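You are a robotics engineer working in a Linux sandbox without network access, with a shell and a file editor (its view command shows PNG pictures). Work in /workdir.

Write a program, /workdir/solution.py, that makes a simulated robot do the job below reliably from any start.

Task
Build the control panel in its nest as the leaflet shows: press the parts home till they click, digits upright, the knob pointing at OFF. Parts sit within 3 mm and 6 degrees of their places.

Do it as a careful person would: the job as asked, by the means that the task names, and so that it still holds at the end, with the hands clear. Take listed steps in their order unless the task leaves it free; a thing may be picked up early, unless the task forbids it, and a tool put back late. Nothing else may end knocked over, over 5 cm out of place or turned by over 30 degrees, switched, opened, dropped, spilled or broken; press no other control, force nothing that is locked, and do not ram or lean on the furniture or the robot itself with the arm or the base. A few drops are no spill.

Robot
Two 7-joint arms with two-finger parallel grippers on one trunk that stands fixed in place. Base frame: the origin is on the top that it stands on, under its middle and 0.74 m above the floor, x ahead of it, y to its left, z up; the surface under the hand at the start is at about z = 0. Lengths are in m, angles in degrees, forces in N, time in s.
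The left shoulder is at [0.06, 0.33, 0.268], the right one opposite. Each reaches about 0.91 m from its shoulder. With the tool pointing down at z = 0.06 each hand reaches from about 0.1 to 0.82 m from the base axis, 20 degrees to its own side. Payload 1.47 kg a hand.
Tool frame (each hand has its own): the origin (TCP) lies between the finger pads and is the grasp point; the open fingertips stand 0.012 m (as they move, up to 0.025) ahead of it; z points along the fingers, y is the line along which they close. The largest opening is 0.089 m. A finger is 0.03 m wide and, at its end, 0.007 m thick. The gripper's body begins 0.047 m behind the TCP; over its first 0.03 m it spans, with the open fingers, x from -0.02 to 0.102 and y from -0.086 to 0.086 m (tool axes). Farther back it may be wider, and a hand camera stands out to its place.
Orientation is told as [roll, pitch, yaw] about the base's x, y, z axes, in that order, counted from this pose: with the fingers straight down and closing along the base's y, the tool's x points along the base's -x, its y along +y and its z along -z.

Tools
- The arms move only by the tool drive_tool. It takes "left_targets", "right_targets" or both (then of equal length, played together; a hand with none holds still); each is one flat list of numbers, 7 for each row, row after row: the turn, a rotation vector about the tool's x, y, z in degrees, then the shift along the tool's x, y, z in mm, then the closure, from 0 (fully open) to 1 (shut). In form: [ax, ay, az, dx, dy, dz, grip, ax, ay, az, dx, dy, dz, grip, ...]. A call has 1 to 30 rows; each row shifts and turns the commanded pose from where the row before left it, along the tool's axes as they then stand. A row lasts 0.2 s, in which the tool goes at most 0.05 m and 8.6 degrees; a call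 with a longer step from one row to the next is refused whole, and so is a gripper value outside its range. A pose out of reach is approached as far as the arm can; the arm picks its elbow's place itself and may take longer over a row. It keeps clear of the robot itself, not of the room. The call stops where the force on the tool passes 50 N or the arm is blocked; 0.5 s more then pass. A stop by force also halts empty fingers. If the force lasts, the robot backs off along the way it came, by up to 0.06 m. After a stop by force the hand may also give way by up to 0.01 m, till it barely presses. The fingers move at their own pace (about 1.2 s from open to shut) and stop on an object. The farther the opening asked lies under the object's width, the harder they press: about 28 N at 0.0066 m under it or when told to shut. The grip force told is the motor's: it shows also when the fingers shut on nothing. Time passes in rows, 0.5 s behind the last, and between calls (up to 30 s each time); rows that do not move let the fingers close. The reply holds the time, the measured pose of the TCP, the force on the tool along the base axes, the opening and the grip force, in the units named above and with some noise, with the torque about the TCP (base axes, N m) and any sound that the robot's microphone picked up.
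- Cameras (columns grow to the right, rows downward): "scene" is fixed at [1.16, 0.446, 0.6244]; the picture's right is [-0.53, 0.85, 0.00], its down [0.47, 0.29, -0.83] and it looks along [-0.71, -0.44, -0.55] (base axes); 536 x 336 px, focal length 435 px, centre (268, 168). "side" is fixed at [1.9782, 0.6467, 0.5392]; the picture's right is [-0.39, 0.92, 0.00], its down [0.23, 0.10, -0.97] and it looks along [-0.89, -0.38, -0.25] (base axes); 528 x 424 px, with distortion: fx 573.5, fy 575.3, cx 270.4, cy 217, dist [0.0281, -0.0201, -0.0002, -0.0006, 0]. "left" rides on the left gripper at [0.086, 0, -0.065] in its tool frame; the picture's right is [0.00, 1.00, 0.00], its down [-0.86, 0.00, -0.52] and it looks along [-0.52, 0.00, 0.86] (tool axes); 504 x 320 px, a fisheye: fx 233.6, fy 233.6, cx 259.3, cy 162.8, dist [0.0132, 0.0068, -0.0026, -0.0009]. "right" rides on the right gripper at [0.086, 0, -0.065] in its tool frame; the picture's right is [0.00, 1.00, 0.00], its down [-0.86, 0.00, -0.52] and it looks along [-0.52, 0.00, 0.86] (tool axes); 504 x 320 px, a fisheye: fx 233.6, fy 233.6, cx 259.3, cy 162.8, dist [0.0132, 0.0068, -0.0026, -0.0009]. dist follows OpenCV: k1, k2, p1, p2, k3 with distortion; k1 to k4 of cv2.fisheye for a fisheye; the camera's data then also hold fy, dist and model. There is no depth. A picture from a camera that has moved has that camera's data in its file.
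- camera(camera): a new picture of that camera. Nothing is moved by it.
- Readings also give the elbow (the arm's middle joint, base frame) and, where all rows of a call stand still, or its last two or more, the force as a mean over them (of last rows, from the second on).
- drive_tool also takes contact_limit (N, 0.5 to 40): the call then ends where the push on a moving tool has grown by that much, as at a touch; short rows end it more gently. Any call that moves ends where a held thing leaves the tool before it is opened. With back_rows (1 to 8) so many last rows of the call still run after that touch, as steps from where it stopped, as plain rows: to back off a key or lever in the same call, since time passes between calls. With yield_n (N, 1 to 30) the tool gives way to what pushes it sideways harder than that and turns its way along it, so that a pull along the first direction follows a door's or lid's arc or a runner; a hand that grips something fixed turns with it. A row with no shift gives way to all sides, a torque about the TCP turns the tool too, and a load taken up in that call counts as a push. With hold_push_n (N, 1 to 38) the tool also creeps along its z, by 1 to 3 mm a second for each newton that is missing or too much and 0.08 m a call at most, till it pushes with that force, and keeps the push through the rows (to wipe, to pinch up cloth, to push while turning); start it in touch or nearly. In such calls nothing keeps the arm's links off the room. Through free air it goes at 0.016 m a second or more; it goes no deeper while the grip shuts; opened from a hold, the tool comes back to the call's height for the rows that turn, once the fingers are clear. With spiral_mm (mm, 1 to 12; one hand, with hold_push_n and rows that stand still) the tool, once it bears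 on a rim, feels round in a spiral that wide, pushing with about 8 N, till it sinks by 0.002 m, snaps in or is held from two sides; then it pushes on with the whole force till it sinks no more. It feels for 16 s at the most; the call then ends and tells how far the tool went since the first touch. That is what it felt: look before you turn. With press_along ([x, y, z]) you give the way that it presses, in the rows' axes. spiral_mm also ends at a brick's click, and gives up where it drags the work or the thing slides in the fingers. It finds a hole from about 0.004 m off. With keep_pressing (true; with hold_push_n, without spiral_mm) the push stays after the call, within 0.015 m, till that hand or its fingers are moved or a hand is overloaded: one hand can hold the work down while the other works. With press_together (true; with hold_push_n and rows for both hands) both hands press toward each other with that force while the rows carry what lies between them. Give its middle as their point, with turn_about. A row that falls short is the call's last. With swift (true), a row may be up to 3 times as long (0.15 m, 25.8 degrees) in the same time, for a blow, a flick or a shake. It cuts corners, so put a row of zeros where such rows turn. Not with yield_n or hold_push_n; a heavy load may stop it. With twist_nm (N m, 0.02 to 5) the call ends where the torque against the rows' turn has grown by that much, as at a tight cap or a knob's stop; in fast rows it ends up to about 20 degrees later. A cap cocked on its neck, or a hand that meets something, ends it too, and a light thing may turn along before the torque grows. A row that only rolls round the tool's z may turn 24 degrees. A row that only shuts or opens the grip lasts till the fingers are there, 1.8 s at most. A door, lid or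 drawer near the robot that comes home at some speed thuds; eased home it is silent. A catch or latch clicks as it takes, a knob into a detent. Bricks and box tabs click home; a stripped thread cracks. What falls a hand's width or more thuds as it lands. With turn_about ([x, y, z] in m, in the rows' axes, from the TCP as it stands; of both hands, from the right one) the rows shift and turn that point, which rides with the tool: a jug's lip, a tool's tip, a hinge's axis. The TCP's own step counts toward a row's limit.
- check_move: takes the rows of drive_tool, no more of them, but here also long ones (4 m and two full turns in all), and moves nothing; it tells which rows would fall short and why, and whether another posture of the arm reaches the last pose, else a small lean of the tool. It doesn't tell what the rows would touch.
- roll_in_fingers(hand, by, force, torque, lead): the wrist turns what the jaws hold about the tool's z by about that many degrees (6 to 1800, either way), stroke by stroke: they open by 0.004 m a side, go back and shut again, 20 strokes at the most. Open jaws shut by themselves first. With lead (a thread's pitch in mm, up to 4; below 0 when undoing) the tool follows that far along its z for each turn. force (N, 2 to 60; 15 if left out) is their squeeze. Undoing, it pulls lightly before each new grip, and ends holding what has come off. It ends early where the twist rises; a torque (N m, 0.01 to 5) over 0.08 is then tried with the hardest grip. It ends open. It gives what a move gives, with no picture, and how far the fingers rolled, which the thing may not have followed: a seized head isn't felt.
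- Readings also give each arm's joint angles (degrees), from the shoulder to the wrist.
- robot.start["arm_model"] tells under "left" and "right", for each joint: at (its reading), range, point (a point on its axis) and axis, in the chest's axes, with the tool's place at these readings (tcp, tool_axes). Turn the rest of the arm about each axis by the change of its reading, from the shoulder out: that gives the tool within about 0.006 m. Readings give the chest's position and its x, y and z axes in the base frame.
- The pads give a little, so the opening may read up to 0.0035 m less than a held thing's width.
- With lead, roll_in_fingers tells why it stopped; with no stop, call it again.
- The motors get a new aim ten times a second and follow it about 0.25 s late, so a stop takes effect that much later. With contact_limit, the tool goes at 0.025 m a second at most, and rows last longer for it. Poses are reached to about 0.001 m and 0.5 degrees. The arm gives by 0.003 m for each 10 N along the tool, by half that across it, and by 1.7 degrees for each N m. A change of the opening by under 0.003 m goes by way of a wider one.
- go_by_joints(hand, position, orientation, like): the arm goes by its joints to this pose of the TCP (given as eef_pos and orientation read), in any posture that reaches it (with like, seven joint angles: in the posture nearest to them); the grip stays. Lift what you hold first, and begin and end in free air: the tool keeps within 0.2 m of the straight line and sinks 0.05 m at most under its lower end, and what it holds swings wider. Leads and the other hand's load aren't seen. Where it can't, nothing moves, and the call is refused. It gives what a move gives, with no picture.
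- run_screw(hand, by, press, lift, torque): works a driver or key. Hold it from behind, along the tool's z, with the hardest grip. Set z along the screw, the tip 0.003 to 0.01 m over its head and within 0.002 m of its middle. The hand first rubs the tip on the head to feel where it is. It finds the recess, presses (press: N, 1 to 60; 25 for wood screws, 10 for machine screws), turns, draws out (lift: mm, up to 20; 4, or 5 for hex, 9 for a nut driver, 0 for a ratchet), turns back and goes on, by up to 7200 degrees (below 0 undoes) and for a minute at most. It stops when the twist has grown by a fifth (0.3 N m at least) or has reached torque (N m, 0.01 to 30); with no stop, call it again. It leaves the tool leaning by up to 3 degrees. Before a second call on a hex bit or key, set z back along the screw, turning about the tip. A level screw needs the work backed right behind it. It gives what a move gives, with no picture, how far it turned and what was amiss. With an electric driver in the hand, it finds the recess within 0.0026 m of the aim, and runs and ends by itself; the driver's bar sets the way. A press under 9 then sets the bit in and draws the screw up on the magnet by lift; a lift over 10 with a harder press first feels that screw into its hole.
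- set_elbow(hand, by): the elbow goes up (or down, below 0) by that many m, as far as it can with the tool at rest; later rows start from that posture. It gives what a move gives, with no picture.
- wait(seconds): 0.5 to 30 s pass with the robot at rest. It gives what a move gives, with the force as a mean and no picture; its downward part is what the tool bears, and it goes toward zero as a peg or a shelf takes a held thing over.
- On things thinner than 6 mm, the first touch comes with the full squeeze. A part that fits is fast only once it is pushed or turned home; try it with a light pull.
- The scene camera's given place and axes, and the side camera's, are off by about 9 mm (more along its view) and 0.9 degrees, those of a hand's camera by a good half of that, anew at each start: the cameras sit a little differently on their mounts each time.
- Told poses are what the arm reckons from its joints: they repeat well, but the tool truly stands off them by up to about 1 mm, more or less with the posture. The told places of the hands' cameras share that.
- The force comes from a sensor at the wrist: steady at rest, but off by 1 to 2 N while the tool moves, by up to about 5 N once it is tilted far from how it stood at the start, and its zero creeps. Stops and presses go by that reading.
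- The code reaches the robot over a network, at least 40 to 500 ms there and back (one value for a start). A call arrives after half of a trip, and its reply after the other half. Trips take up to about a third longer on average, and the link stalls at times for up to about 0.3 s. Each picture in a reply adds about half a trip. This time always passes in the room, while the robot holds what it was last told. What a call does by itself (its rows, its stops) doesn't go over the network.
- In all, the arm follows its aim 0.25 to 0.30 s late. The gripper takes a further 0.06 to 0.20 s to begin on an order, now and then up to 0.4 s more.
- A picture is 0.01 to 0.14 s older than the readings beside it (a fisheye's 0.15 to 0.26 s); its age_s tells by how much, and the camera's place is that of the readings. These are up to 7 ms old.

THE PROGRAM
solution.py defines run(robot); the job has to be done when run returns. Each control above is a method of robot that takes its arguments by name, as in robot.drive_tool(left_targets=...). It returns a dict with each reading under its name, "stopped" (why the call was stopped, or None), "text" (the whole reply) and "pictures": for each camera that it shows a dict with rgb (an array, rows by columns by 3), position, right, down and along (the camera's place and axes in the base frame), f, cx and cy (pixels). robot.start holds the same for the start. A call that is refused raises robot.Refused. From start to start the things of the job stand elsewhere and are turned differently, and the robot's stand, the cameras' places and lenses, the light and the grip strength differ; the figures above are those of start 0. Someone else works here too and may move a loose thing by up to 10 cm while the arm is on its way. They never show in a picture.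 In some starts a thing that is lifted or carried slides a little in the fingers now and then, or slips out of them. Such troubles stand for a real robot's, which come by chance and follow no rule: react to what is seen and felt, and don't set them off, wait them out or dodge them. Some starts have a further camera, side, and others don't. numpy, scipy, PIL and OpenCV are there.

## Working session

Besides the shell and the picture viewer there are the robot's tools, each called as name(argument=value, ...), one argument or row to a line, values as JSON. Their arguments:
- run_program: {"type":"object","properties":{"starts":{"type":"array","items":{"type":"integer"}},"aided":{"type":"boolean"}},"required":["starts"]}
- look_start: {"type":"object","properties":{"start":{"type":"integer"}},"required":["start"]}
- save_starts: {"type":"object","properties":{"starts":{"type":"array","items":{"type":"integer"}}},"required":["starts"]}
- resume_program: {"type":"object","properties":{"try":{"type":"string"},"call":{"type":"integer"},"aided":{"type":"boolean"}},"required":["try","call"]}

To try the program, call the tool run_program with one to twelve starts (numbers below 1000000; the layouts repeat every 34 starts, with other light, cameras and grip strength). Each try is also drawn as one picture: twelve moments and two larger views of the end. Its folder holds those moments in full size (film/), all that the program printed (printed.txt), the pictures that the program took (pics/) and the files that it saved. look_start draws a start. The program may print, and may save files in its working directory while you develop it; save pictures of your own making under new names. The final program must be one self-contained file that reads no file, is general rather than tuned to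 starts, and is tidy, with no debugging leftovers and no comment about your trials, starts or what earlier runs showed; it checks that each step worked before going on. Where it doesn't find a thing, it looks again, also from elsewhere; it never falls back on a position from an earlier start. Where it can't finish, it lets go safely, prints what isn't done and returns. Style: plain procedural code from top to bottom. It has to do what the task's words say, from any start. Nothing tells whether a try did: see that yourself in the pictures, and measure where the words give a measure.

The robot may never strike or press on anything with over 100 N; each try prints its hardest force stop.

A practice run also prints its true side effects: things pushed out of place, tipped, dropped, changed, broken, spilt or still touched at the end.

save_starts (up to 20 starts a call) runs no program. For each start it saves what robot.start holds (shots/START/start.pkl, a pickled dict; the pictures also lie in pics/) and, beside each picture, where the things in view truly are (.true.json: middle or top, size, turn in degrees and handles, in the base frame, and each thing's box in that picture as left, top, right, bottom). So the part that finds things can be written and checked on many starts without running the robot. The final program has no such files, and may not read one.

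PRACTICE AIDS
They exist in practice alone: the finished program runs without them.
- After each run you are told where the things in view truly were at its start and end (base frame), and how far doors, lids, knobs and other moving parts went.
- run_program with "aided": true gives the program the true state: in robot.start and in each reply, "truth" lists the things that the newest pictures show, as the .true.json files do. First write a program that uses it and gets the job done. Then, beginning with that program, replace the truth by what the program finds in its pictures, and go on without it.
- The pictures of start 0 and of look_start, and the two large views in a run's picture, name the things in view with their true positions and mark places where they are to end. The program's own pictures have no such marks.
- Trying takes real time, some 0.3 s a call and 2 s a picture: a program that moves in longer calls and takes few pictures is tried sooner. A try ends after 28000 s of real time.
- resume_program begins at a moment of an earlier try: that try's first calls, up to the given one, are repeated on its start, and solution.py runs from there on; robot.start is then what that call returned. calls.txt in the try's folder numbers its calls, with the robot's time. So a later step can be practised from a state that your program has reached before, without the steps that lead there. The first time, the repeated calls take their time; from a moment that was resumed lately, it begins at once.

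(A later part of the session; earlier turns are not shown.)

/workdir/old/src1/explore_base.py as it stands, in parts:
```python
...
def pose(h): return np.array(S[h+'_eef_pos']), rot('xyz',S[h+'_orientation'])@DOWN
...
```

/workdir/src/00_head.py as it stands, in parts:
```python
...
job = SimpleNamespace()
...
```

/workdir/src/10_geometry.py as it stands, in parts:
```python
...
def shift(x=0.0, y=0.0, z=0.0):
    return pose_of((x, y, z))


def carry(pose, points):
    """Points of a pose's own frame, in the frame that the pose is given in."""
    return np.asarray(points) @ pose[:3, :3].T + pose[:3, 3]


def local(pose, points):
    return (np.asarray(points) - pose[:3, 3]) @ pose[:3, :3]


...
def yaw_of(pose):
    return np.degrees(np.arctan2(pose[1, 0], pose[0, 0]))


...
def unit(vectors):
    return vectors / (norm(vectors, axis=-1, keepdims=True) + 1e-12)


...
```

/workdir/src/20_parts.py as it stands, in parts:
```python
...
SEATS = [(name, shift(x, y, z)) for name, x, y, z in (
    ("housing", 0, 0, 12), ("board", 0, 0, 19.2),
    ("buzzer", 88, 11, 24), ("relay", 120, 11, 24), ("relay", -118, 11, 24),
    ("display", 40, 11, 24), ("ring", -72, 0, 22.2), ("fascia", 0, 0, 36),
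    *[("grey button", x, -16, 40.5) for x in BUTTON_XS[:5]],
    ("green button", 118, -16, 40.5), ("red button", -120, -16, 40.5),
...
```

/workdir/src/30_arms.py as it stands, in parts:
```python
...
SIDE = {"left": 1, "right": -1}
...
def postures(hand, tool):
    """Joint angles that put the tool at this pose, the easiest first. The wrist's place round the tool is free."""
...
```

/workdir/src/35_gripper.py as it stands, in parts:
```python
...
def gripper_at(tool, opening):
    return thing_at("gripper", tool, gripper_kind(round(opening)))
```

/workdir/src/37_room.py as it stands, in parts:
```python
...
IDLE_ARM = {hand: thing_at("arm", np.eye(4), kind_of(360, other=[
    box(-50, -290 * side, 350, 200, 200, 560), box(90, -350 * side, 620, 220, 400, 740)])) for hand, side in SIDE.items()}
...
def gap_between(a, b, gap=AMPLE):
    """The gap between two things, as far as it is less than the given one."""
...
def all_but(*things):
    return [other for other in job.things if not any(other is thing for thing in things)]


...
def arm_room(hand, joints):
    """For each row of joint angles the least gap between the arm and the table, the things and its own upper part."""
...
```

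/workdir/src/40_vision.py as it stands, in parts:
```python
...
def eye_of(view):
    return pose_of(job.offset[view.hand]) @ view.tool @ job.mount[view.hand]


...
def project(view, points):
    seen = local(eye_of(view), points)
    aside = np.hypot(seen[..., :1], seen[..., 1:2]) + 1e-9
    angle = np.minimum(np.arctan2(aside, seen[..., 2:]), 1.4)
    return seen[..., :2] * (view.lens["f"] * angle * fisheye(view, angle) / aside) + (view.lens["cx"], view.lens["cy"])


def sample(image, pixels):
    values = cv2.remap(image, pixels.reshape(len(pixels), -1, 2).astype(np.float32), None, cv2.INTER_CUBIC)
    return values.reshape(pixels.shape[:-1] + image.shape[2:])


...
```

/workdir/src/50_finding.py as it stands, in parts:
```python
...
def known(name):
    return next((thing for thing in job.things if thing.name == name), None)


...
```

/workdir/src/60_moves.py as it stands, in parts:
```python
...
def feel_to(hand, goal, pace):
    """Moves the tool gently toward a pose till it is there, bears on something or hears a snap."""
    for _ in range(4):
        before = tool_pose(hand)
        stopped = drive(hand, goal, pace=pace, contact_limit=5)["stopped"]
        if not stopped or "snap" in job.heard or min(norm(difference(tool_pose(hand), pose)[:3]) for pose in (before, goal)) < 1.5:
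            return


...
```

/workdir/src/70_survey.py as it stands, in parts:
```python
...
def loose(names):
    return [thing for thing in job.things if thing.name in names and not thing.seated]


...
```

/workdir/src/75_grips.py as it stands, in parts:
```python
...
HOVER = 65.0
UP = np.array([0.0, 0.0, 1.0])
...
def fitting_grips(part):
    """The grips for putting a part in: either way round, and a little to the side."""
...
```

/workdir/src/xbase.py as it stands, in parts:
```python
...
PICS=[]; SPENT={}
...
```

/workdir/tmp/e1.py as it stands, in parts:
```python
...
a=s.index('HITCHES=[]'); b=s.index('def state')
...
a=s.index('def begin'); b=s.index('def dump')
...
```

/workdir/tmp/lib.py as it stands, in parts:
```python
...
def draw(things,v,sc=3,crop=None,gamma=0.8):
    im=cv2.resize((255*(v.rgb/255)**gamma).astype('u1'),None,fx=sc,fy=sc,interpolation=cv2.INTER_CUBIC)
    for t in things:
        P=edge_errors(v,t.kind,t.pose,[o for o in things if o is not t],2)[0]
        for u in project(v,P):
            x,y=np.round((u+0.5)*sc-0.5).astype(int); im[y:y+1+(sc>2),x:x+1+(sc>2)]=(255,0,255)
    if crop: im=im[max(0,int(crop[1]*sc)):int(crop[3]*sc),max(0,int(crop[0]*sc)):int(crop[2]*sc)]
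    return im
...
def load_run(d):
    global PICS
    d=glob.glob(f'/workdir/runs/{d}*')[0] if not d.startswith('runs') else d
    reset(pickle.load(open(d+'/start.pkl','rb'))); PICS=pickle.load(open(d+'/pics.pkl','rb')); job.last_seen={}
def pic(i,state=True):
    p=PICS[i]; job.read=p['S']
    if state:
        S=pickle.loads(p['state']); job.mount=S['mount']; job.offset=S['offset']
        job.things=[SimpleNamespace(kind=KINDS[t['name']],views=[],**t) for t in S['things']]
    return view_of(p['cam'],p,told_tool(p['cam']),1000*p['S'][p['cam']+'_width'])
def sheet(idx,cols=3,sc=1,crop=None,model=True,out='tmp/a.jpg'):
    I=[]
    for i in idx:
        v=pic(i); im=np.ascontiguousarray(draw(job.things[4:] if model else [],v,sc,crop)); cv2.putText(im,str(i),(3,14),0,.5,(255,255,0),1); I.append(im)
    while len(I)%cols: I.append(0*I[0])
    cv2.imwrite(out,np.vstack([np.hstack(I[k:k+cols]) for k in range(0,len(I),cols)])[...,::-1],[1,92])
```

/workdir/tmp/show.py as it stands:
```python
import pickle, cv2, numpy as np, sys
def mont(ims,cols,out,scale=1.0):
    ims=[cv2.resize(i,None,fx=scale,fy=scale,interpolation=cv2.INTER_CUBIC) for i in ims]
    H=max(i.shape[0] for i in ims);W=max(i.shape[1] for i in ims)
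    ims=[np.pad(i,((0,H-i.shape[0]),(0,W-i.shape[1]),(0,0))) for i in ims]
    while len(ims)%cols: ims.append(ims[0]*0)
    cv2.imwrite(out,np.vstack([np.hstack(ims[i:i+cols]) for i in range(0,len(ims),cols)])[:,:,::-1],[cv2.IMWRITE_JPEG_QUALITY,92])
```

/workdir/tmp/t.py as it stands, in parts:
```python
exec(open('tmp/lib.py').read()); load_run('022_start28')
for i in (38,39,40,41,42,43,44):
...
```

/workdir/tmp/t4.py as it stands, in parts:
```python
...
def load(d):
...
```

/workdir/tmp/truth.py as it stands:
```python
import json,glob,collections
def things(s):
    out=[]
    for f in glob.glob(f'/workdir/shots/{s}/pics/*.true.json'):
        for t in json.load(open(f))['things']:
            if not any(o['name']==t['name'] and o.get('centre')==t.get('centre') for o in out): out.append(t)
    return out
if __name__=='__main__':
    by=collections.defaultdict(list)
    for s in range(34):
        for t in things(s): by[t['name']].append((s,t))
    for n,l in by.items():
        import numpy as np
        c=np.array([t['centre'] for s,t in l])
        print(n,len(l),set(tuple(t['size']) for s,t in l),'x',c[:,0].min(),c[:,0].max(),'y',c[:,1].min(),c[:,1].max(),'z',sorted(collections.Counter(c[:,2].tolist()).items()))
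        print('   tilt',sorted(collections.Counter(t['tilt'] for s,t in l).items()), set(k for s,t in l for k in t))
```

```bash
cd /workdir; for s in 13 28; do echo == $s; tail -16 runs/023_start$s/log.txt | cut -c1-170; done; grep -B4 -A2 HITCH runs/023_start13/log.txt | cut -c1-170
```

```text
== 13
616/111  in hand [0.7 0.3 0.1 0. -0.3 0. ] [0.63] | true [-0.6 -0. 0.1] tilt 0/0
621/111  base [-0.1 0.6 0. ] touch [0.1 0.3 0.8] [-0.4, -0.4, 1.7] 
622/111  press False [0.8 0.1 -0.5] [-2.0, -2.0, 9.9] heard: snap 
626/112  seated [0.9 0.2 0. ] [0.78] heard: snap | true [-1.1 0. -0.6] tilt 0/0
633/114 WINDOW [326.9 94.2 0. ] yaw 91.1 tilt 0.0 0.72 0.5 1.92 1188 | true [0.1 3.8 0.5] tilt 0/0 yaw -0
639/115  hover [-0.4 0.5 0. 0. 0. 0.2] [0.74] | true [0.5 3.3 0.5] tilt 0/0 yaw -0
644/115  grip [-0.7 0.3 -0.2 -0.2 0.2 -0.4] 0.0
648/116  in hand [-0.6 0.1 -0.1 0. -0.3 0.1] [0.87] | true [0.3 0. 0.2] tilt 0/0 yaw -0
652/116  base [0.3 0.1 0.3] touch [-0.3 -0. 0.1] [0.6, -0.1, 1.0] heard: snap
656/117  seated [0.2 -0.2 -0.2] [0.65] heard: snap | true [0.2 -0.4 0.3] tilt 0/0 yaw -0
662/119 KNOB [180.3 -77.1 -0. ] yaw 153.1 tilt 0.0 0.57 0.47 1.77 1240 
669/120  hover [0. -1. 0. -0. 0. -0.6] [0.5] 
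674/120  grip [-0.1 0.1 -0.7 -0.4 0.1 0.2] -0.2
678/121  in hand [-0.3 0.3 0.2 -0. -0.1 4.4] [0.26] 
682/121  base [-0.2 -0.5 -0.3] touch [0. -0. -1.1] [-0.5, 1.3, 3.6] heard: snap
686/122  seated [0.9 0.2 -1.1] [0.52] heard: snap 
== 28
596/111  grip [0.4 -0.2 0. -0.1 0. 0.3] -0.1
601/112  in hand [-0.5 0. 0.1 -0. 0.1 -0.4] [0.69] | true [-0.6 -0.5 -0.5] tilt 0/0 yaw -0
603/112  laid [-0.4 -0.1 0.2 0. -0.1 0.3] [-0.1, 0.1, 2.0]
613/114 WINDOW [370.2 171.4 -0. ] yaw 120.1 tilt 0.0 0.77 0.5 1.97 1044 | true [0.8 -1.4 0.5] tilt 0/0 yaw -0
619/115  hover [0.8 -1.1 -0. 0. -0. 0.2] [0.7] | true [-0.1 -0.3 0.5] tilt 0/0 yaw -0
622/115  grip [0. -0.6 0. 0.1 -0. -0.1] -0.1
626/116  in hand [-0.8 0.2 -0.1 -0. -0. 0.4] [0.8] | true [0.7 -1. 0.1] tilt 0/0 yaw 0
630/116  base [-0.4 0.6 0.2] touch [0. -0. -0.1] [0.6, 0.4, 1.0] heard: snap
634/117  seated [-0.6 -0.5 -0.1] [0.8] heard: snap | true [0.7 0. 0.2] tilt 0/0 yaw 0
640/119 KNOB [378.4 -229.9 -0. ] yaw 39.1 tilt 0.0 0.7 0.51 2.02 1086 
644/120  hover [-0.3 0.5 -0. -0. 0. -0.1] [0.64] 
649/120  grip [0.2 -0.5 -0. -0. 0.2 0.3] -0.2
653/121  in hand [-0. 0.2 0.3 0. -0.3 1.1] [0.38] 
657/121  base [0.5 -0.6 -0.1] touch [0. 0.8 7.2] [0.3, -0.5, 0.4] 
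658/121  press True [-0.1 0. -1.5] [-0.3, -0.4, 1.4] heard: snap it sank and bears again, or is held fro
662/122  seated [1. 0.3 0.7] [0.53] heard: snap 
127/30  hover [-0.2 0.1 -0. -0. 0. -0. ] [0.73] | true [-0.1 -0.5 0.5] tilt 0/0
132/30  grip [-0.8 -0.4 -0. -0.1 -0. 0.1] 0.0
137/31  in hand [-0.5 0.4 0. 0. -0.7 0. ] [0.73] | true [0.4 0.2 0.4] tilt 0/1
139/31  laid [-0. 0.7 -0.3 0.1 0.2 0. ] [-0.6, 0.4, 0.5]
141/31 HITCH it found no way there; nothing moved
149/33 BUZZER [818.6 -17. -0. ] yaw 101.4 tilt 0.0 0.79 0.55 2.13 307 | true [0.4 -0. 0.5] tilt 0/0
149/33 MOVE buzzer right [813.6 -19.5 32.1] yaw 26.4 tilt 150.0 -> [428.4 94.6 32.1] yaw 165.0 tilt 150.0
153/34  hover [-0.2 0.1 -0. -0. 0. -0. ] [0.75] | true [0.6 -0.1 0.5] tilt 0/0
156/34  grip [-0.2 0.2 0.8 -0.2 -0.2 0. ] 0.0
161/35  in hand [-0.4 0.4 0. 0. -0.7 0. ] [0.72] | true [0.9 -0.1 0.8] tilt 0/1
163/35  laid [-0.3 -0.1 -0.4 0.1 -0.1 -0. ] [-0.4, 0.2, 0.1]
165/35 HITCH it found no way there; nothing moved
173/37 BUZZER [818.7 -16.9 -0. ] yaw 120.0 tilt 0.0 0.78 0.57 2.13 351 | true [0.3 -0.1 0.5] tilt 0/0
173/37 MOVE buzzer right [813.3 -18.3 32.1] yaw 15.0 tilt 150.0 -> [419.1 92.1 32.1] yaw 45.0 tilt 150.0
```

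View /workdir/runs/023_start28/film.png

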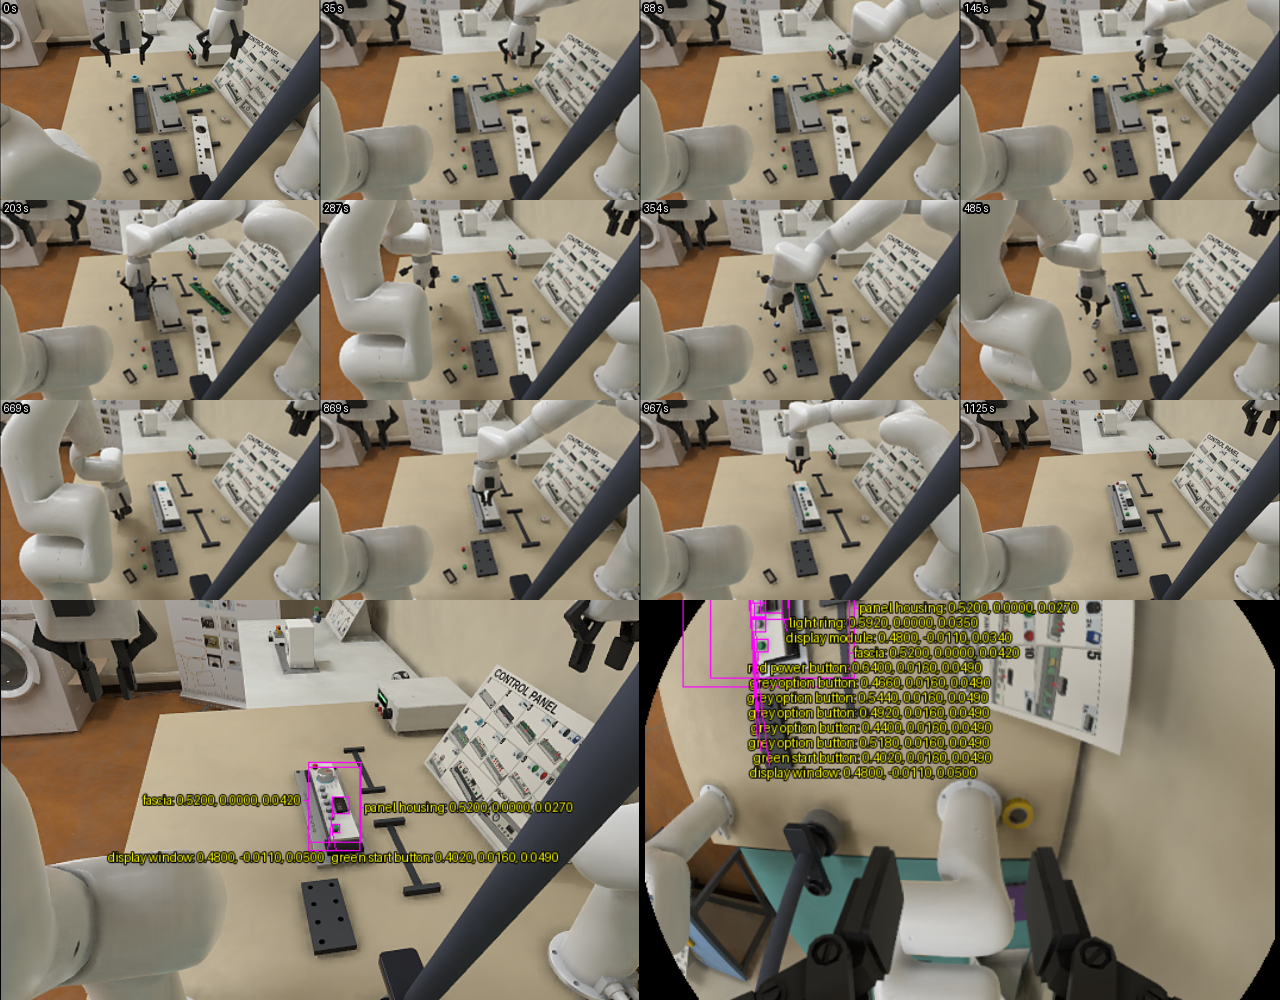

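```bash
cd /workdir; for s in 1 7 18 33; do echo == $s; grep -B3 HITCH runs/023_start$s/log.txt | cut -c1-150 | head -32; done; cat tmp/ortho.py | head -20
```

```text
== 1
95/24 MOVE board right [775.9 -194.3 42.9] yaw 8.3 tilt 169.1 -> [475. 86. 34.] yaw 180.0 tilt 165.0
99/25  hover [-0.3 -0. 0.2 0.1 0.1 -0.1] [0.65] | true [0.4 0.9 0.5] tilt 4/4 yaw 0
104/25  grip [0.3 -0.2 6.2 0.1 0.1 -0. ] 16.5
106/25 HITCH the fingers did not close on the board
--
114/27 MOVE board right [775.3 -195.4 42.7] yaw 8.3 tilt 168.9 -> [475. 86. 34.] yaw 180.0 tilt 165.0
118/28  hover [-0.5 0.1 0.4 -1.3 -0.2 0.1] [0.66] | true [0.4 1.2 0.2] tilt 4/4 yaw 0
122/28  grip [0.3 0.1 5. 0.1 0.1 -0.3] 16.5
124/28 HITCH the fingers did not close on the board
--
132/30 MOVE board right [773.5 -195.9 43. ] yaw 8.8 tilt 168.7 -> [497. 70. 34.] yaw -0.0 tilt 165.0
136/31  hover [-0.2 -0. -0.1 -1.8 -0.2 0.1] [0.65] | true [0.1 0.7 0.3] tilt 4/5 yaw 0
141/31  grip [0.3 -0.1 6. 0.2 -0.4 0.4] 16.5
143/31 HITCH the fingers did not close on the board
--
151/33 MOVE board right [772.7 -194.1 43.4] yaw 9.8 tilt 169.1 -> [475. 86. 34.] yaw 180.0 tilt 165.0
155/34  hover [-0.4 -0.7 -0. -0.4 -0. 0. ] [0.68] | true [0.9 1.5 0.1] tilt 4/4 yaw -0
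160/34  grip [0. -0.1 5.7 0.3 -0.2 0.1] 16.5
162/34 HITCH the fingers did not close on the board
--
170/36 MOVE board right [771.8 -194.1 43.5] yaw 10.6 tilt 169.1 -> [475. 86. 34.] yaw 180.0 tilt 165.0
174/37  hover [-0.4 -0.4 -0.2 -0.2 -0. -0. ] [0.66] | true [1. 0.5 0. ] tilt 4/5 yaw -0
179/37  grip [-0.1 -0.2 6. 0.1 -0. -0.3] 16.5
181/37 HITCH the fingers did not close on the board
--
189/39 MOVE board right [770.6 -193.9 43.5] yaw 11.3 tilt 169.2 -> [475. 86. 34.] yaw 180.0 tilt 165.0
193/40  hover [-0.4 -0.5 -0.1 0.1 0. -0. ] [0.66] | true [1.1 0.8 0.1] tilt 4/4 yaw 0
198/40  grip [-0. -0.1 6.2 0.2 -0.1 0. ] 16.5
200/40 HITCH the fingers did not close on the board
--
208/42 MOVE board right [769.5 -194.5 43.9] yaw 11.9 tilt 169.2 -> [497. 70. 34.] yaw -0.0 tilt 165.0
212/43  hover [-0.3 -0.5 -0.4 0.1 -0. -0. ] [0.65] | true [1.3 1.5 -0. ] tilt 4/4 yaw -0
== 7
469/89 RED BUTTON [231.8 -67.1 0. ] yaw -77.1 tilt 0.0 0.88 0.59 2.47 822 | true [-0.8 -0.9 -0. ] tilt 0/0
476/90  hover [-0.1 -1. -0. -0. -0. -0. ] [0.82] | true [-0.6 0. 0. ] tilt 0/0
480/90  grip [-0.1 -0.2 -1. 0.3 0.1 -0.1] 0.0
483/90 HITCH the red button slipped out of the fingers
--
496/94 RED BUTTON [533.1 -143.6 -0. ] yaw 32.3 tilt 0.0 0.64 0.34 1.9 868 | true [-3.1 1.6 -2. ] tilt 90/0
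501/95  hover [0.5 -0.7 0. -0. 0. -0. ] [0.42] | true [-3.7 2.3 -2. ] tilt 90/0
506/95  grip [1.1 -1.1 3.4 -0.1 -0.3 0.1] -8.8
508/95 HITCH the fingers did not close on the red button
--
515/97 MOVE red button right [541.5 -149.6 30.4] yaw -27.7 tilt 150.0 -> [412.6 113.9 26.5] yaw 165.0 tilt 120.0
519/98  hover [0. 0.3 -0. 0. 0. 0.3] [0.7] | true [-1. 0.3 0. ] tilt 90/90
523/98  grip [2. -0.7 10.5 -0.3 -0.3 0.1] 16.0
525/98 HITCH the fingers did not close on the red button
--
531/100 MOVE red button left [534. -148.6 28. ] yaw -6.0 tilt 180.0 -> [441. 120. 28.] yaw 90.0 tilt 180.0
536/101  hover [0.3 0.3 0. 0. -0. -0.2] [0.4] | true [-3.4 4.3 -0. ] tilt 90/90
541/101  grip [0.3 -0.5 8.5 -0.6 -0. -0.1] 16.0
543/101 HITCH the fingers did not close on the red button
--
550/103 MOVE red button right [541.7 -149. 30.4] yaw -25.1 tilt 150.0 -> [424.4 136.6 26.5] yaw -45.0 tilt 120.0
555/104  hover [0.3 0. -0. 0. 0. 0. ] [0.67] | true [-1.3 0.4 0. ] tilt 90/90
560/104  grip [2.1 -0.9 10.4 0.1 -0. -0.1] 16.0
562/104 HITCH the fingers did not close on the red button
--
568/106 MOVE red button right [542. -149.1 30.4] yaw -25.8 tilt 150.0 -> [412.6 113.9 26.5] yaw 165.0 tilt 120.0
573/107  hover [-0.1 -0.1 -0. 0. 0. -0.2] [0.7] | true [-1.2 0.5 0. ] tilt 90/90
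578/107  grip [1.8 -0.4 10.1 -0.3 0. -0. ] 16.0
580/107 HITCH the fingers did not close on the red button
586/109 RED BUTTON [532.6 -142.4 -0. ] yaw -20.5 tilt 0.0 0.59 0.3 1.85 1006 | true [-1.6 -1.6 -2. ] tilt 90/0
591/110  hover [0.4 0.2 -0. -0. -0. -0. ] [0.37] | true [-2.1 -1.7 -2. ] tilt 90/0
596/110  grip [0.7 -0.8 2.8 -0.4 -0.2 -0. ] -7.6
== 18
342/67  press False [0.8 -0.9 -0.8] [-2.3, 2.9, 10.8] 
346/68  seated [0.7 -0.6 -0. ] [0.82] | true [-0.3 -1.7 -0.1] tilt 0/0
354/70 FASCIA [196.8 -179.  0.4] yaw -91.7 tilt 0.5 0.93 0.86 0 759 | true [0.1 -1. -3.4] tilt 0/0 yaw -0
354/70 HITCH no hand can get at the fascia
360/72 FASCIA [196.7 -178.8 0.4] yaw -91.7 tilt 0.4 0.93 0.86 0 771 | true [0.2 -1.2 -3.4] tilt 0/0 yaw -0
360/72 HITCH no hand can get at the fascia
366/74 FASCIA [196.7 -179.1 0.3] yaw -91.6 tilt 0.5 0.93 0.85 0 782 | true [0.2 -0.9 -3.3] tilt 0/1 yaw -0
366/74 HITCH no hand can get at the fascia
372/76 FASCIA [196.8 -178.8 0.3] yaw -91.7 tilt 0.4 0.93 0.85 0 793 | true [0.1 -1.2 -3.3] tilt 0/0 yaw -0
372/76 HITCH no hand can get at the fascia
378/78 FASCIA [196.8 -178.9 0.2] yaw -91.7 tilt 0.5 0.93 0.86 0 804 | true [0.1 -1.1 -3.2] tilt 0/1 yaw -0
378/78 HITCH no hand can get at the fascia
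384/80 FASCIA [196.6 -178.9 0.2] yaw -91.7 tilt 0.5 0.93 0.86 0 816 | true [0.3 -1.1 -3.2] tilt 0/1 yaw -0
384/80 HITCH no hand can get at the fascia
390/82 FASCIA [196.8 -178.9 0.2] yaw -91.7 tilt 0.5 0.93 0.84 0 828 | true [0.2 -1.1 -3.2] tilt 0/1 yaw -0
390/82 HITCH no hand can get at the fascia
== 33
124/29 BUZZER [568.3 -60.2 -0. ] yaw 130.0 tilt 0.0 0.78 0.59 2.19 224 | true [-0.3 0.2 0.5] tilt 0/0
129/30  hover [0.2 1.2 -0. 0. -0. -0. ] [0.68] | true [-0.5 -1. 0.5] tilt 0/0
134/30  grip [0.3 -0.2 3.2 0.1 0.1 -0.4] 3.8
136/30 HITCH the fingers did not close on the buzzer
--
152/33  grip [-0.4 -0.5 -0.3 0.3 0.2 0.1] 0.1
156/34  in hand [-0.4 0.3 0. -0. -1.6 -0. ] [0.7] | true [0.8 1.1 0.6] tilt 1/1
159/34  laid [-0.7 -0.6 11.8 -0.1 0.1 0.1] [-0.2, 0.0, 0.4]
167/36 HITCH not there
--
183/39  grip [-0.3 -0.1 -0.2 -0.1 -0.4 0.2] 0.0
188/40  in hand [0.1 0. 0. -0. 0. 0.6] [0.31] | true [-0. 0.1 0. ] tilt 89/90
191/40  laid [0.6 0.5 12.4 0. 0.1 -0.1] [-0.4, 0.1, 0.2]
199/42 HITCH not there
--
216/45  grip [-0.3 0.7 0.2 0.1 -0. 0.2] -0.4
220/46  in hand [0.2 -0. 0. 0. 0. -0.1] [0.41] | true [-0.8 -1. 0.7] tilt 90/90
223/46  laid [0.3 -0.2 11.4 -0. -0.2 0. ] [-0.4, 0.4, 1.0]
232/48 HITCH not there
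--
267/54 MOVE buzzer left [428.9 -129.3 31. ] yaw -21.8 tilt 180.0 -> [414.9 148.7 26.7] yaw 165.0 tilt 120.0
273/55  hover [0.2 0.2 -0. 0. 0. 0. ] [0.77] | true [0.5 -0.1 0.5] tilt 180/180
278/55  grip [0.4 -0.5 5.5 0.2 -0.4 0.3] 16.0
280/55 HITCH the fingers did not close on the buzzer
import pickle, cv2, numpy as np, sys
sys.path.insert(0,'tmp')
from truth import things
def project(p,P):
    d=P-p['position']; x=d@p['right']; y=d@p['down']; z=d@p['along']
    a=x/z;b=y/z
    if p.get('model')=='radial':
        k1,k2,p1,p2,k3=p['dist']; r2=a*a+b*b; s=1+k1*r2+k2*r2*r2
        a,b=a*s,b*s
    return p['cx']+p['f']*a,p['cy']+p.get('fy',p['f'])*b
ims=[]
res=0.0025
X,Y=np.meshgrid(np.arange(-0.1,1.0,res),np.arange(0.52,-0.48,-res))
for s in range(34):
    d=pickle.load(open(f'shots/{s}/start.pkl','rb'))
    p=d['pictures']['scene']
    u,v=project(p,np.dstack([X,Y,0*X+0.005]))
    im=cv2.remap(p['rgb'][:,:,::-1],u.astype('f4'),v.astype('f4'),cv2.INTER_CUBIC)
    cv2.putText(im,str(s),(5,25),0,1,(0,0,255),2)
    ims.append(im)
```

```bash
cd /workdir; cat > tmp/fin.py <<'E'
# last view of each run: raw crop and top-down view at the knob's top, in the fascia's frame
exec(open('tmp/lib.py').read()); R=[]
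for d in sorted(glob.glob('runs/'+sys.argv[1])):
    load_run(d); v=pic(len(PICS)-1); F=known('nest').pose
    if not known('window') or not known('window').seated: continue
    r=[]
    for z,w in ((48,150),(68,30)):
        x,y=np.meshgrid(np.arange(-w,w,1/3)-72*(w<50),np.arange(32,-32,-1/3))
        r.append(np.uint8(np.clip(sample(v.rgb,project(v,carry(F,np.dstack([x,y,0*x+z]))))*1.15,0,255)))
    r[1][::4,90]=(0,0,255); im=np.hstack(r); cv2.putText(im,d[9:],(3,14),0,.5,(255,255,0),1); R.append(im)
cv2.imwrite('tmp/a.jpg',np.vstack(R)[...,::-1],[1,92])
E
python tmp/fin.py '023*'
```

```text
(no output)
```

View /workdir/tmp/a.jpg

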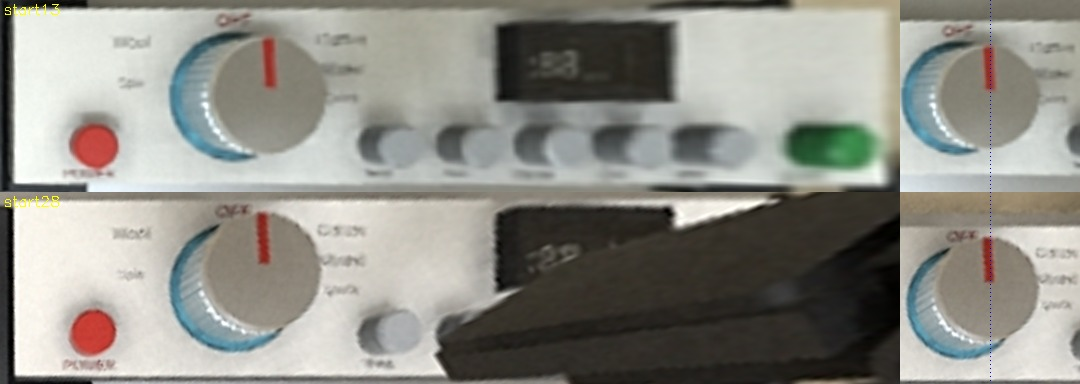

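```bash
cd /workdir; T(){ grep -E "^($2) " runs/023_start$1/trace.txt | sed 's/the commanded pose is now the measured one//; s/contact_limit/cl/' | cut -c1-250; echo; }; T 1 '10[2-4]'; T 7 '52[1-3]|53[89]|54[01]'; T 33 '13[2-4]|15[7-9]|189|19[01]|27[6-8]'; T 13 '13[2-9]|14[01]'
```

```text
102 drive r {} [ 773.5 -195.3   71.2] [-1.2, 10.7, -171.8] w 36.5 F [0.3, -0.4, 0.0] [10 54  1 65  0 50  2]  
103 drive r {'cl': 5} [ 776.2 -195.1   49.4] [-1.4, 11.1, -171.8] w 36.5 F [0.1, 0.1, 1.8] [10 56  1 65  0 48  2] stopped in row 6 (right hand): the force on the tool changed by as much as was asked; the commanded pose now lies on the row's line, as 
104 drive r {'cl': 5} [ 775.8 -195.1   49.3] [-1.2, 10.7, -171.8] w 36.5 F [-0.5, -0.3, 2.8] [10 57  1 64  0 49  2] stopped in row 2 (right hand): the force on the tool changed by as much as was asked; the commanded pose now lies on the row's line, a

521 drive r {} [ 545.7 -151.8   57.7] [0.0, -30.3, 152.6] w 30.0 F [0.1, 0.1, -0.4] [ 6 40  8 90 15 75 33]  
522 drive r {'cl': 5} [ 543.7 -150.7   41.1] [0.3, -29.8, 152.4] w 30.0 F [-0.2, -0.2, 0.5] [ 6 41  8 92 14 72 33] stopped in row 6 (right hand): the force on the tool changed by as much as was asked; the commanded pose now lies on the row's line, as
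523 drive r {'cl': 5} [ 543.7 -150.3   41.1] [0.2, -29.6, 152.5] w 30.0 F [-0.1, -0.2, 0.2] [ 6 40  8 92 14 72 33] stopped in row 3 (right hand): the force on the tool changed by as much as was asked; the commanded pose now lies on the row's line, as
538 drive l {} [ 533.7 -148.3   56.1] [0.3, 0.2, 174.1] w 34.0 F [-0.1, 0.2, 0.2] [44 51  1 69 -1 59 40]  
539 drive l {} [ 534.4 -147.5   55.7] [-0.5, 0.1, 173.6] w 34.0 F [0.2, 0.1, 0.0] [45 52  1 68 -1 60 40]  
540 drive l {'cl': 5} [ 534.7 -149.1   36.5] [0.3, 0.0, 173.6] w 34.0 F [-0.1, 0.1, 0.6] [44 53  1 69 -1 58 39] stopped in row 6 (left hand): the force on the tool changed by as much as was asked; the commanded pose now lies on the row's line, as far
541 drive l {'cl': 5} [ 534.5 -148.5   36.4] [0.6, 0.1, 173.7] w 34.0 F [0.1, 0.3, 1.0] [44 53  2 70 -1 57 39] stopped in row 2 (left hand): the force on the tool changed by as much as was asked; the commanded pose now lies on the row's line, as far 

132 drive l {} [567.9 -67.8  62.1] [0.0, 0.0, 85.1] w 17.8 F [-0.2, 0.3, -0.2] [ 37  45   2  80  -2  56 -56]  
133 drive l {'cl': 5} [567.8 -67.5  37.3] [0.1, 0.0, 85.1] w 17.8 F [-0.2, 0.2, 0.8] [ 37  47   2  80  -2  53 -56] stopped in row 6 (left hand): the force on the tool changed by as much as was asked; the commanded pose now lies on the row's line, as 
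134 drive l {'cl': 5} [568.  -67.7  37.3] [0.1, -0.1, 84.6] w 17.8 F [-2.1, 1.2, 4.6] [ 36  47   2  80  -2  53 -56]  
157 drive r {} [ 436.8 -124.6   62.7] [0.2, 16.3, -149.7] w 14.1 F [0.1, -0.2, -0.3] [ 33   4  -4 151   3   8  -4]  
158 drive r {'cl': 5} [ 438.  -123.9   49.8] [0.2, 16.2, -149.8] w 14.1 F [0.0, 0.1, 0.3] [ 33   7  -4 151   4   6  -5] stopped in row 9 (right hand): the force on the tool changed by as much as was asked; the commanded pose now lies on the row's lin
159 drive r {'cl': 5} [ 438.5 -123.7   49.8] [0.2, 16.2, -149.8] w 14.1 F [-0.2, 0.0, 0.4] [ 33   7  -3 151   4   6  -5] stopped in row 3 (right hand): the force on the tool changed by as much as was asked; the commanded pose now lies on the row's li
189 drive r {} [ 432.2 -131.    55.6] [-0.5, 0.2, 60.5] w 17.0 F [0.0, 0.3, -0.1] [ 38   9 -10 139   2  32 147]  
190 drive r {'cl': 5} [ 432.2 -130.9   43.3] [-0.4, 0.2, 60.5] w 17.0 F [-0.2, 0.0, 0.4] [ 38  11  -9 139   2  30 146] stopped in row 9 (right hand): the force on the tool changed by as much as was asked; the commanded pose now lies on the row's line
191 drive r {'cl': 5} [ 432.6 -130.6   43.3] [-0.4, 0.2, 60.5] w 17.0 F [-0.4, 0.1, 0.2] [ 38  11  -9 139   2  30 146] stopped in row 3 (right hand): the force on the tool changed by as much as was asked; the commanded pose now lies on the row's line
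276 drive l {} [ 428.3 -129.1   58.2] [0.0, -0.2, 158.1] w 30.0 F [-0.3, 0.1, -0.3] [50 34  1 98 -1 48 30]  
277 drive l {'cl': 5} [ 429.3 -129.4   36.7] [0.1, 0.4, 158.4] w 30.0 F [-0.4, 0.0, 0.7] [50 36  1 99 -1 44 30] stopped in row 6 (left hand): the force on the tool changed by as much as was asked; the commanded pose now lies on the row's line, as far
278 drive l {'cl': 5} [ 429.4 -129.6   36.6] [-0.3, 0.3, 158.5] w 30.0 F [-0.2, 0.2, 0.5] [50 37  1 99 -1 45 31] stopped in row 2 (left hand): the force on the tool changed by as much as was asked; the commanded pose now lies on the row's line, as fa

132 drive r {} [812.3 -20.4  32.1] [0.1, 30.0, -152.2] w 14.0 F [-0.6, 0.1, -0.2] [20 69  5 52 -1 28 -7]  
133 drive r {} [802.1 -25.6  95.5] [0.1, 29.9, -152.2] w 14.0 F [-0.5, 0.3, -0.6] [19 59  5 61 -1 30 -6]  
135 go_by r {} [803.8 -25.6  96.4] [0.1, 30.0, -152.2] w 14.0 F [-0.5, 0.4, -0.5] [19 59  5 60 -1 31 -6]  
138 drive r {} [808.6 -21.7  56.9] [-0.1, 30.6, -152.3] w 14.0 F [-0.2, 0.1, 0.0] [19 65  5 57 -1 28 -7]  
139 drive r {'cl': 5} [812.2 -19.4  32. ] [-0.1, 30.6, -152.3] w 14.0 F [-0.6, 0.4, 0.5] [19 69  5 53 -1 27 -7]  
140 drive r {} [812.2 -19.4  32. ] [0.5, 30.8, -152.0] w 30.0 F [-0.5, 0.3, -0.3] [20 69  4 54 -2 27 -6]  
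141 drive r {} [802.4 -25.6  95.8] [0.0, 30.8, -152.3] w 30.0 F [-0.5, 0.2, -0.5] [19 58  5 62 -1 29 -6]  
```

```bash
cd /workdir; cat > tmp/t.py <<'E'
exec(open('tmp/lib.py').read())
for d in sorted(glob.glob('runs/023*')):
    load_run(d); pic(19); N=known('nest').pose
    print(d,[(t.name,(inv(N)@t.pose)[:2,3].round().tolist(),round(yaw_of(inv(N)@t.pose))) for t in loose(['rack','tray','leaflet'])])
for f in sorted(glob.glob('tmp/all*.pkl')):
    job.things=pickle.load(open(f,'rb'))[2]; N=known('nest').pose
    print(f,[(t.name,(inv(N)@t.pose)[:2,3].round().tolist(),round(yaw_of(inv(N)@t.pose))) for t in loose(['tray'])],end=' ')
R=[]
load_run('023_start1')
for i in (22,23,24):
    v=pic(i); F=known('board').pose
    x,y=np.meshgrid(np.arange(-150,150,1/4),np.arange(36,-36,-1/4))
    im=np.uint8(np.clip(sample(v.rgb,project(v,carry(F,np.dstack([x,y,0*x+3]))))*1.3,0,255)); R.append(im); print(local(F,eye_of(v)[:3,3]))
r=[]
for run,i in (('023_start33',33),('023_start7',97)):
    load_run(run); v=pic(i); r.append(draw(job.things[4:],v,2,(100,70,400,220)))
cv2.imwrite('tmp/a.jpg',np.vstack(R+[np.hstack(r)])[...,::-1],[1,92])
E
python tmp/t.py
```

```text
runs/023_start1 [('tray', [290.0, -65.0], -180), ('leaflet', [-40.0, 294.0], 7), ('rack', [-164.0, 112.0], -6), ('rack', [168.0, 120.0], -180)]
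runs/023_start13 [('tray', [290.0, -65.0], -180), ('leaflet', [20.0, 286.0], 3), ('rack', [162.0, 120.0], -180), ('rack', [-118.0, 142.0], -6)]
runs/023_start18 [('tray', [290.0, -65.0], -180), ('leaflet', [10.0, 330.0], 0), ('rack', [131.0, 121.0], -179), ('rack', [-193.0, 114.0], -179)]
runs/023_start28 [('tray', [290.0, -65.0], -180), ('leaflet', [50.0, 306.0], 3), ('rack', [162.0, 120.0], 180), ('rack', [-165.0, 120.0], -180)]
runs/023_start33 [('tray', [290.0, -65.0], -180), ('leaflet', [20.0, 298.0], -7), ('rack', [163.0, 120.0], 180)]
runs/023_start7 [('tray', [290.0, -65.0], -180), ('leaflet', [111.0, 250.0], 7), ('rack', [162.0, 118.0], 179)]
tmp/all10.pkl [('tray', [290.0, -65.0], 180)] tmp/all16.pkl [('tray', [290.0, -65.0], 180)] tmp/all21.pkl [('tray', [290.0, -65.0], -180)] tmp/all22.pkl [('tray', [290.0, -65.0], -180)] tmp/all24.pkl [('tray', [290.0, -65.0], -180)] tmp/all26.pkl [('tray', [341.0, -46.0], -162)] tmp/all28.pkl [('tray', [290.0, -65.0], 180)] tmp/all33.pkl [('tray', [290.0, -65.0], 180)] tmp/all8.pkl [('tray', [290.0, -65.0], -180)] tmp/all9.pkl [('tray', [290.0, -65.0], -180)] [ 14.76 -92.76 190.26]
[ 15.31  -4.39 227.03]
[-68.05   8.64 180.62]
```

View /workdir/tmp/a.jpg

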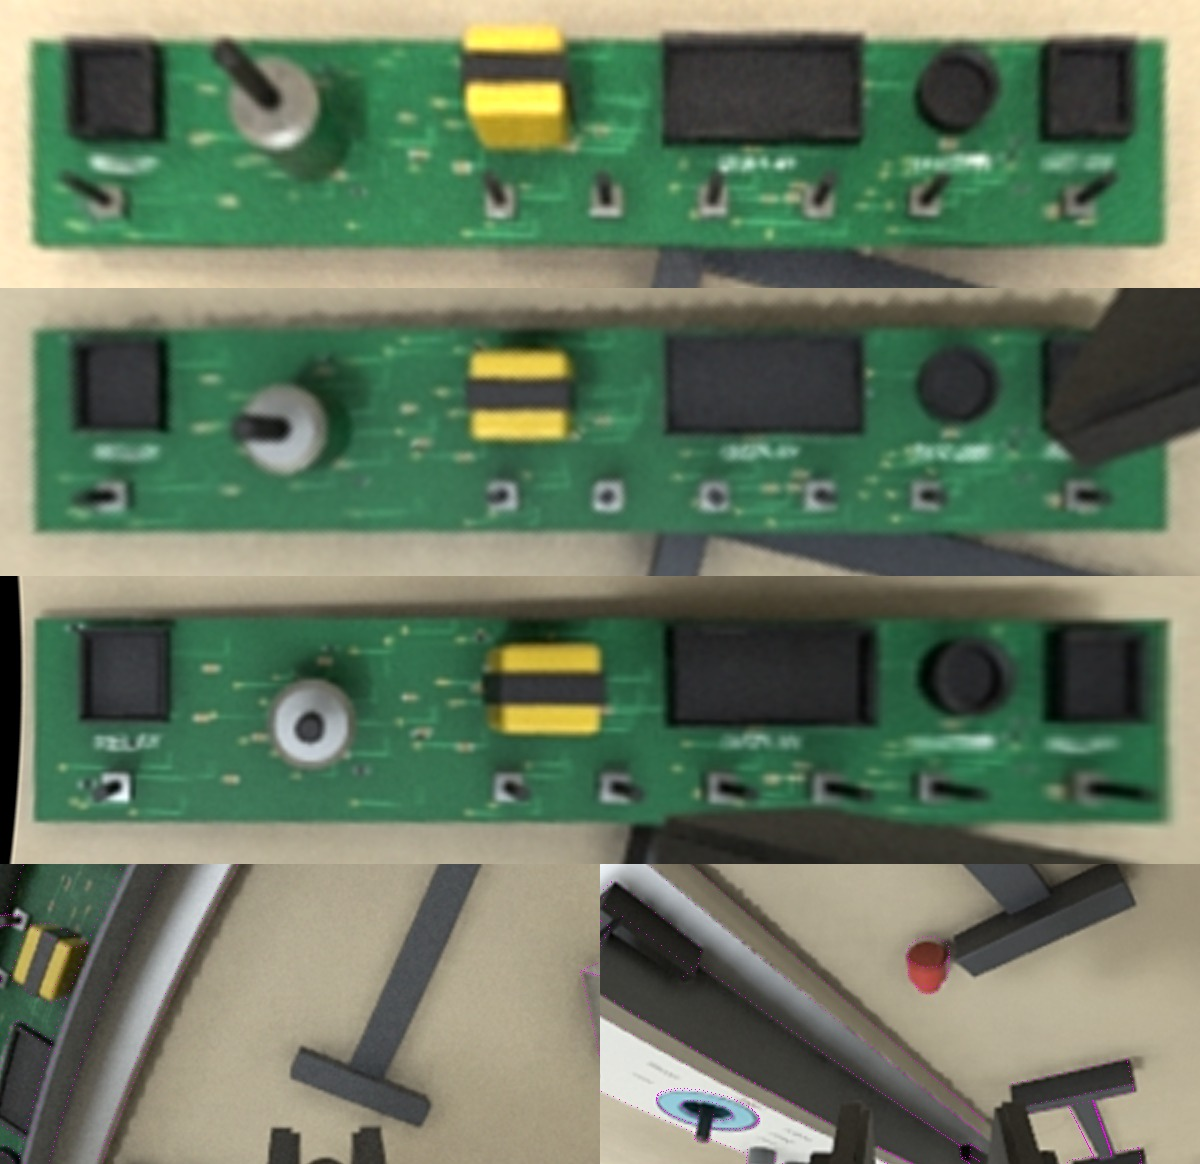

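```bash
cd /workdir
cat > tmp/t.py <<'E'
exec(open('tmp/lib.py').read())
load_run('023_start18'); pic(71); p=known('fascia'); seat=known('nest').pose@dict(SEATS)['fascia']
def why(hand,part,pose,grip):
    tool, others = pose @ grip.tool, all_but(part) + [IDLE_ARM[hand]]
    way = unit(UP - tool[2, 1] * tool[:3, 1] - 0.5 * tool[:3, 2])
    path = [shift(*distance * way) @ tool for distance in (0, 10, 28, HOVER)]
    low=postures(hand,tool)[:6]; high=postures(hand,path[-1])
    o=f"low {len(low)} high {len(high)} "
    o+=str([(t.name,round(g,1)) for t in others if (g:=min(gap_between(gripper_at(s,grip.width+3),t) for s in path))<1])
    if len(low): o+=f" {low[0].round()} room {arm_room(hand,low).round()}"
    if len(high): o+=f" hi room {arm_room(hand,high[:3]).round()}"
    return o
for h in SIDE:
    for g in fitting_grips(p)[:10]: print(h,g.tool[:2,3].round(),round(yaw_of(g.tool)),why(h,p,p.pose,g))
E
python tmp/t.py; sed -n '/def why/,/return o/p' tmp/t.py >> tmp/lib.py; grep MOVE runs/023_start13/log.txt; grep -E "^(18[2-6]) " runs/023_start13/trace.txt
```

```text
left [-0.  0.] 180 low 6 high 8 [('rack', np.float64(-0.4))] [ 95.  30. -21. 115.  17.  39. 151.] room [27. 23. 27. 10. 27. 27.] hi room [24. 23. 24.]
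left [ 0. -0.] 0 low 6 high 10 [('rack', np.float64(-0.4))] [ 74.  28.   1. 115.   0.  37. -17.] room [27. 27. 27. 27. 27. 23.] hi room [24. 24. 24.]
left [-12.   0.] 180 low 6 high 8 [('rack', np.float64(-0.4))] [ 95.  28. -22. 117.  17.  38. 151.] room [30. 30. 30. 22. 30. 30.] hi room [27. 27. 27.]
left [12. -0.] 0 low 6 high 9 [('rack', np.float64(-0.4))] [ 74.  30.   1. 112.   0.  38. -17.] room [26. 26. 26. 21. 26. 11.] hi room [23. 23. 23.]
left [12.  0.] 180 low 6 high 7 [('rack', np.float64(-0.4))] [ 95.  32. -21. 112.  18.  40. 151.] room [21. 11. 26. -1. 26. 26.] hi room [21. 12. 23.]
left [-12.   0.] 0 low 6 high 10 [('rack', np.float64(-0.4))] [ 74.  26.   1. 118.   0.  36. -17.] room [30. 30. 30. 30. 30. 30.] hi room [27. 27. 27.]
left [-24.   0.] 180 low 6 high 8 [('rack', np.float64(-0.6))] [ 96.  27. -22. 120.  17.  36. 150.] room [34. 34. 34. 33. 34. 34.] hi room [32. 32. 32.]
left [24. -0.] 0 low 6 high 9 [('rack', np.float64(-0.4))] [ 75.  31.   1. 109.   0.  40. -16.] room [25. 19. 25. 11. 25.  1.] hi room [22. 19. 22.]
left [24.  0.] 180 low 6 high 7 [('rack', np.float64(-0.4))] [ 95.  33. -21. 109.  18.  41. 152.] room [ 11.   1.  19. -12.  25.  25.] hi room [11.  1. 19.]
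left [-24.   0.] 0 low 6 high 10 [('rack', np.float64(-0.6))] [ 73.  25.   1. 121.   0.  35. -18.] room [34. 34. 34. 34. 34. 34.] hi room [32. 32. 32.]
right [-0.  0.] 180 low 2 high 6 [('rack', np.float64(-0.4))] [ -2. -57.  76. 176.  73.  58. -86.] room [-43. -65.] hi room [ 15. -40.  11.]
right [ 0. -0.] 0 low 1 high 5 [('rack', np.float64(-0.4))] [ -2. -57.  76. 176.  73.  58.  94.] room [-43.] hi room [15. 11. -8.]
right [-12.   0.] 180 low 2 high 11 [('rack', np.float64(-0.4))] [ -3. -52.  76. 174.  71.  54. -84.] room [-35. -47.] hi room [29. 29. 14.]
right [12. -0.] 0 low 0 high 1 [('rack', np.float64(-0.4))] hi room [-13.]
right [12.  0.] 180 low 0 high 2 [('rack', np.float64(-0.4))] hi room [-13. -89.]
right [-12.   0.] 0 low 1 high 10 [('rack', np.float64(-0.4))] [ -3. -52.  76. 174.  71.  54.  96.] room [-35.] hi room [29. 29. 14.]
right [-24.   0.] 180 low 6 high 11 [('rack', np.float64(-0.6))] [ 28. -24.  35. 177.  32.  27. -57.] room [ 18.  44.   2.  37. -27. -29.] hi room [38. 37. 24.]
right [24. -0.] 0 low 0 high 1 [('rack', np.float64(-0.4))] hi room [-18.]
right [24.  0.] 180 low 0 high 2 [('rack', np.float64(-0.4))] hi room [-18. -95.]
right [-24.   0.] 0 low 4 high 9 [('rack', np.float64(-0.6))] [ 28. -24.  35. 177.  32.  27. 123.] room [ 18.   2. -27.  44.] hi room [38. 37. 24.]
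123/29 MOVE buzzer right [813.4 -20.2 32.1] yaw 27.6 tilt 150.0 -> [423. 101.6 32.1] yaw -90.0 tilt 150.0
149/33 MOVE buzzer right [813.6 -19.5 32.1] yaw 26.4 tilt 150.0 -> [428.4 94.6 32.1] yaw 165.0 tilt 150.0
173/37 MOVE buzzer right [813.3 -18.3 32.1] yaw 15.0 tilt 150.0 -> [419.1 92.1 32.1] yaw 45.0 tilt 150.0
277/56 MOVE display right [755. -23.5 32.5] yaw 15.8 tilt 165.0 -> [424.7 109.3 32.5] yaw -45.0 tilt 165.0
334/65 MOVE ring right [759.8 -122.2 36.7] yaw 15.1 tilt 165.0 -> [429.1 96. 36.7] yaw 180.0 tilt 165.0
182 drive r {} [812.6 -17.8  32.5] [-0.1, 30.1, -165.1] w 14.0 F [-0.5, 0.0, -0.2] [27 70 -8 51  3 29  9]  
183 drive r {} [802.  -21.4  95.1] [-0.1, 30.1, -165.0] w 14.0 F [-0.5, 0.1, -0.5] [28 60 -8 60  3 31  8]  
184 go_by r {} [411.2  84.4  96.6] [0.1, 29.8, -135.0] w 14.0 F [-0.2, 0.6, 0.1] [ 61  15 -12 137  -7  -1  13]  
```

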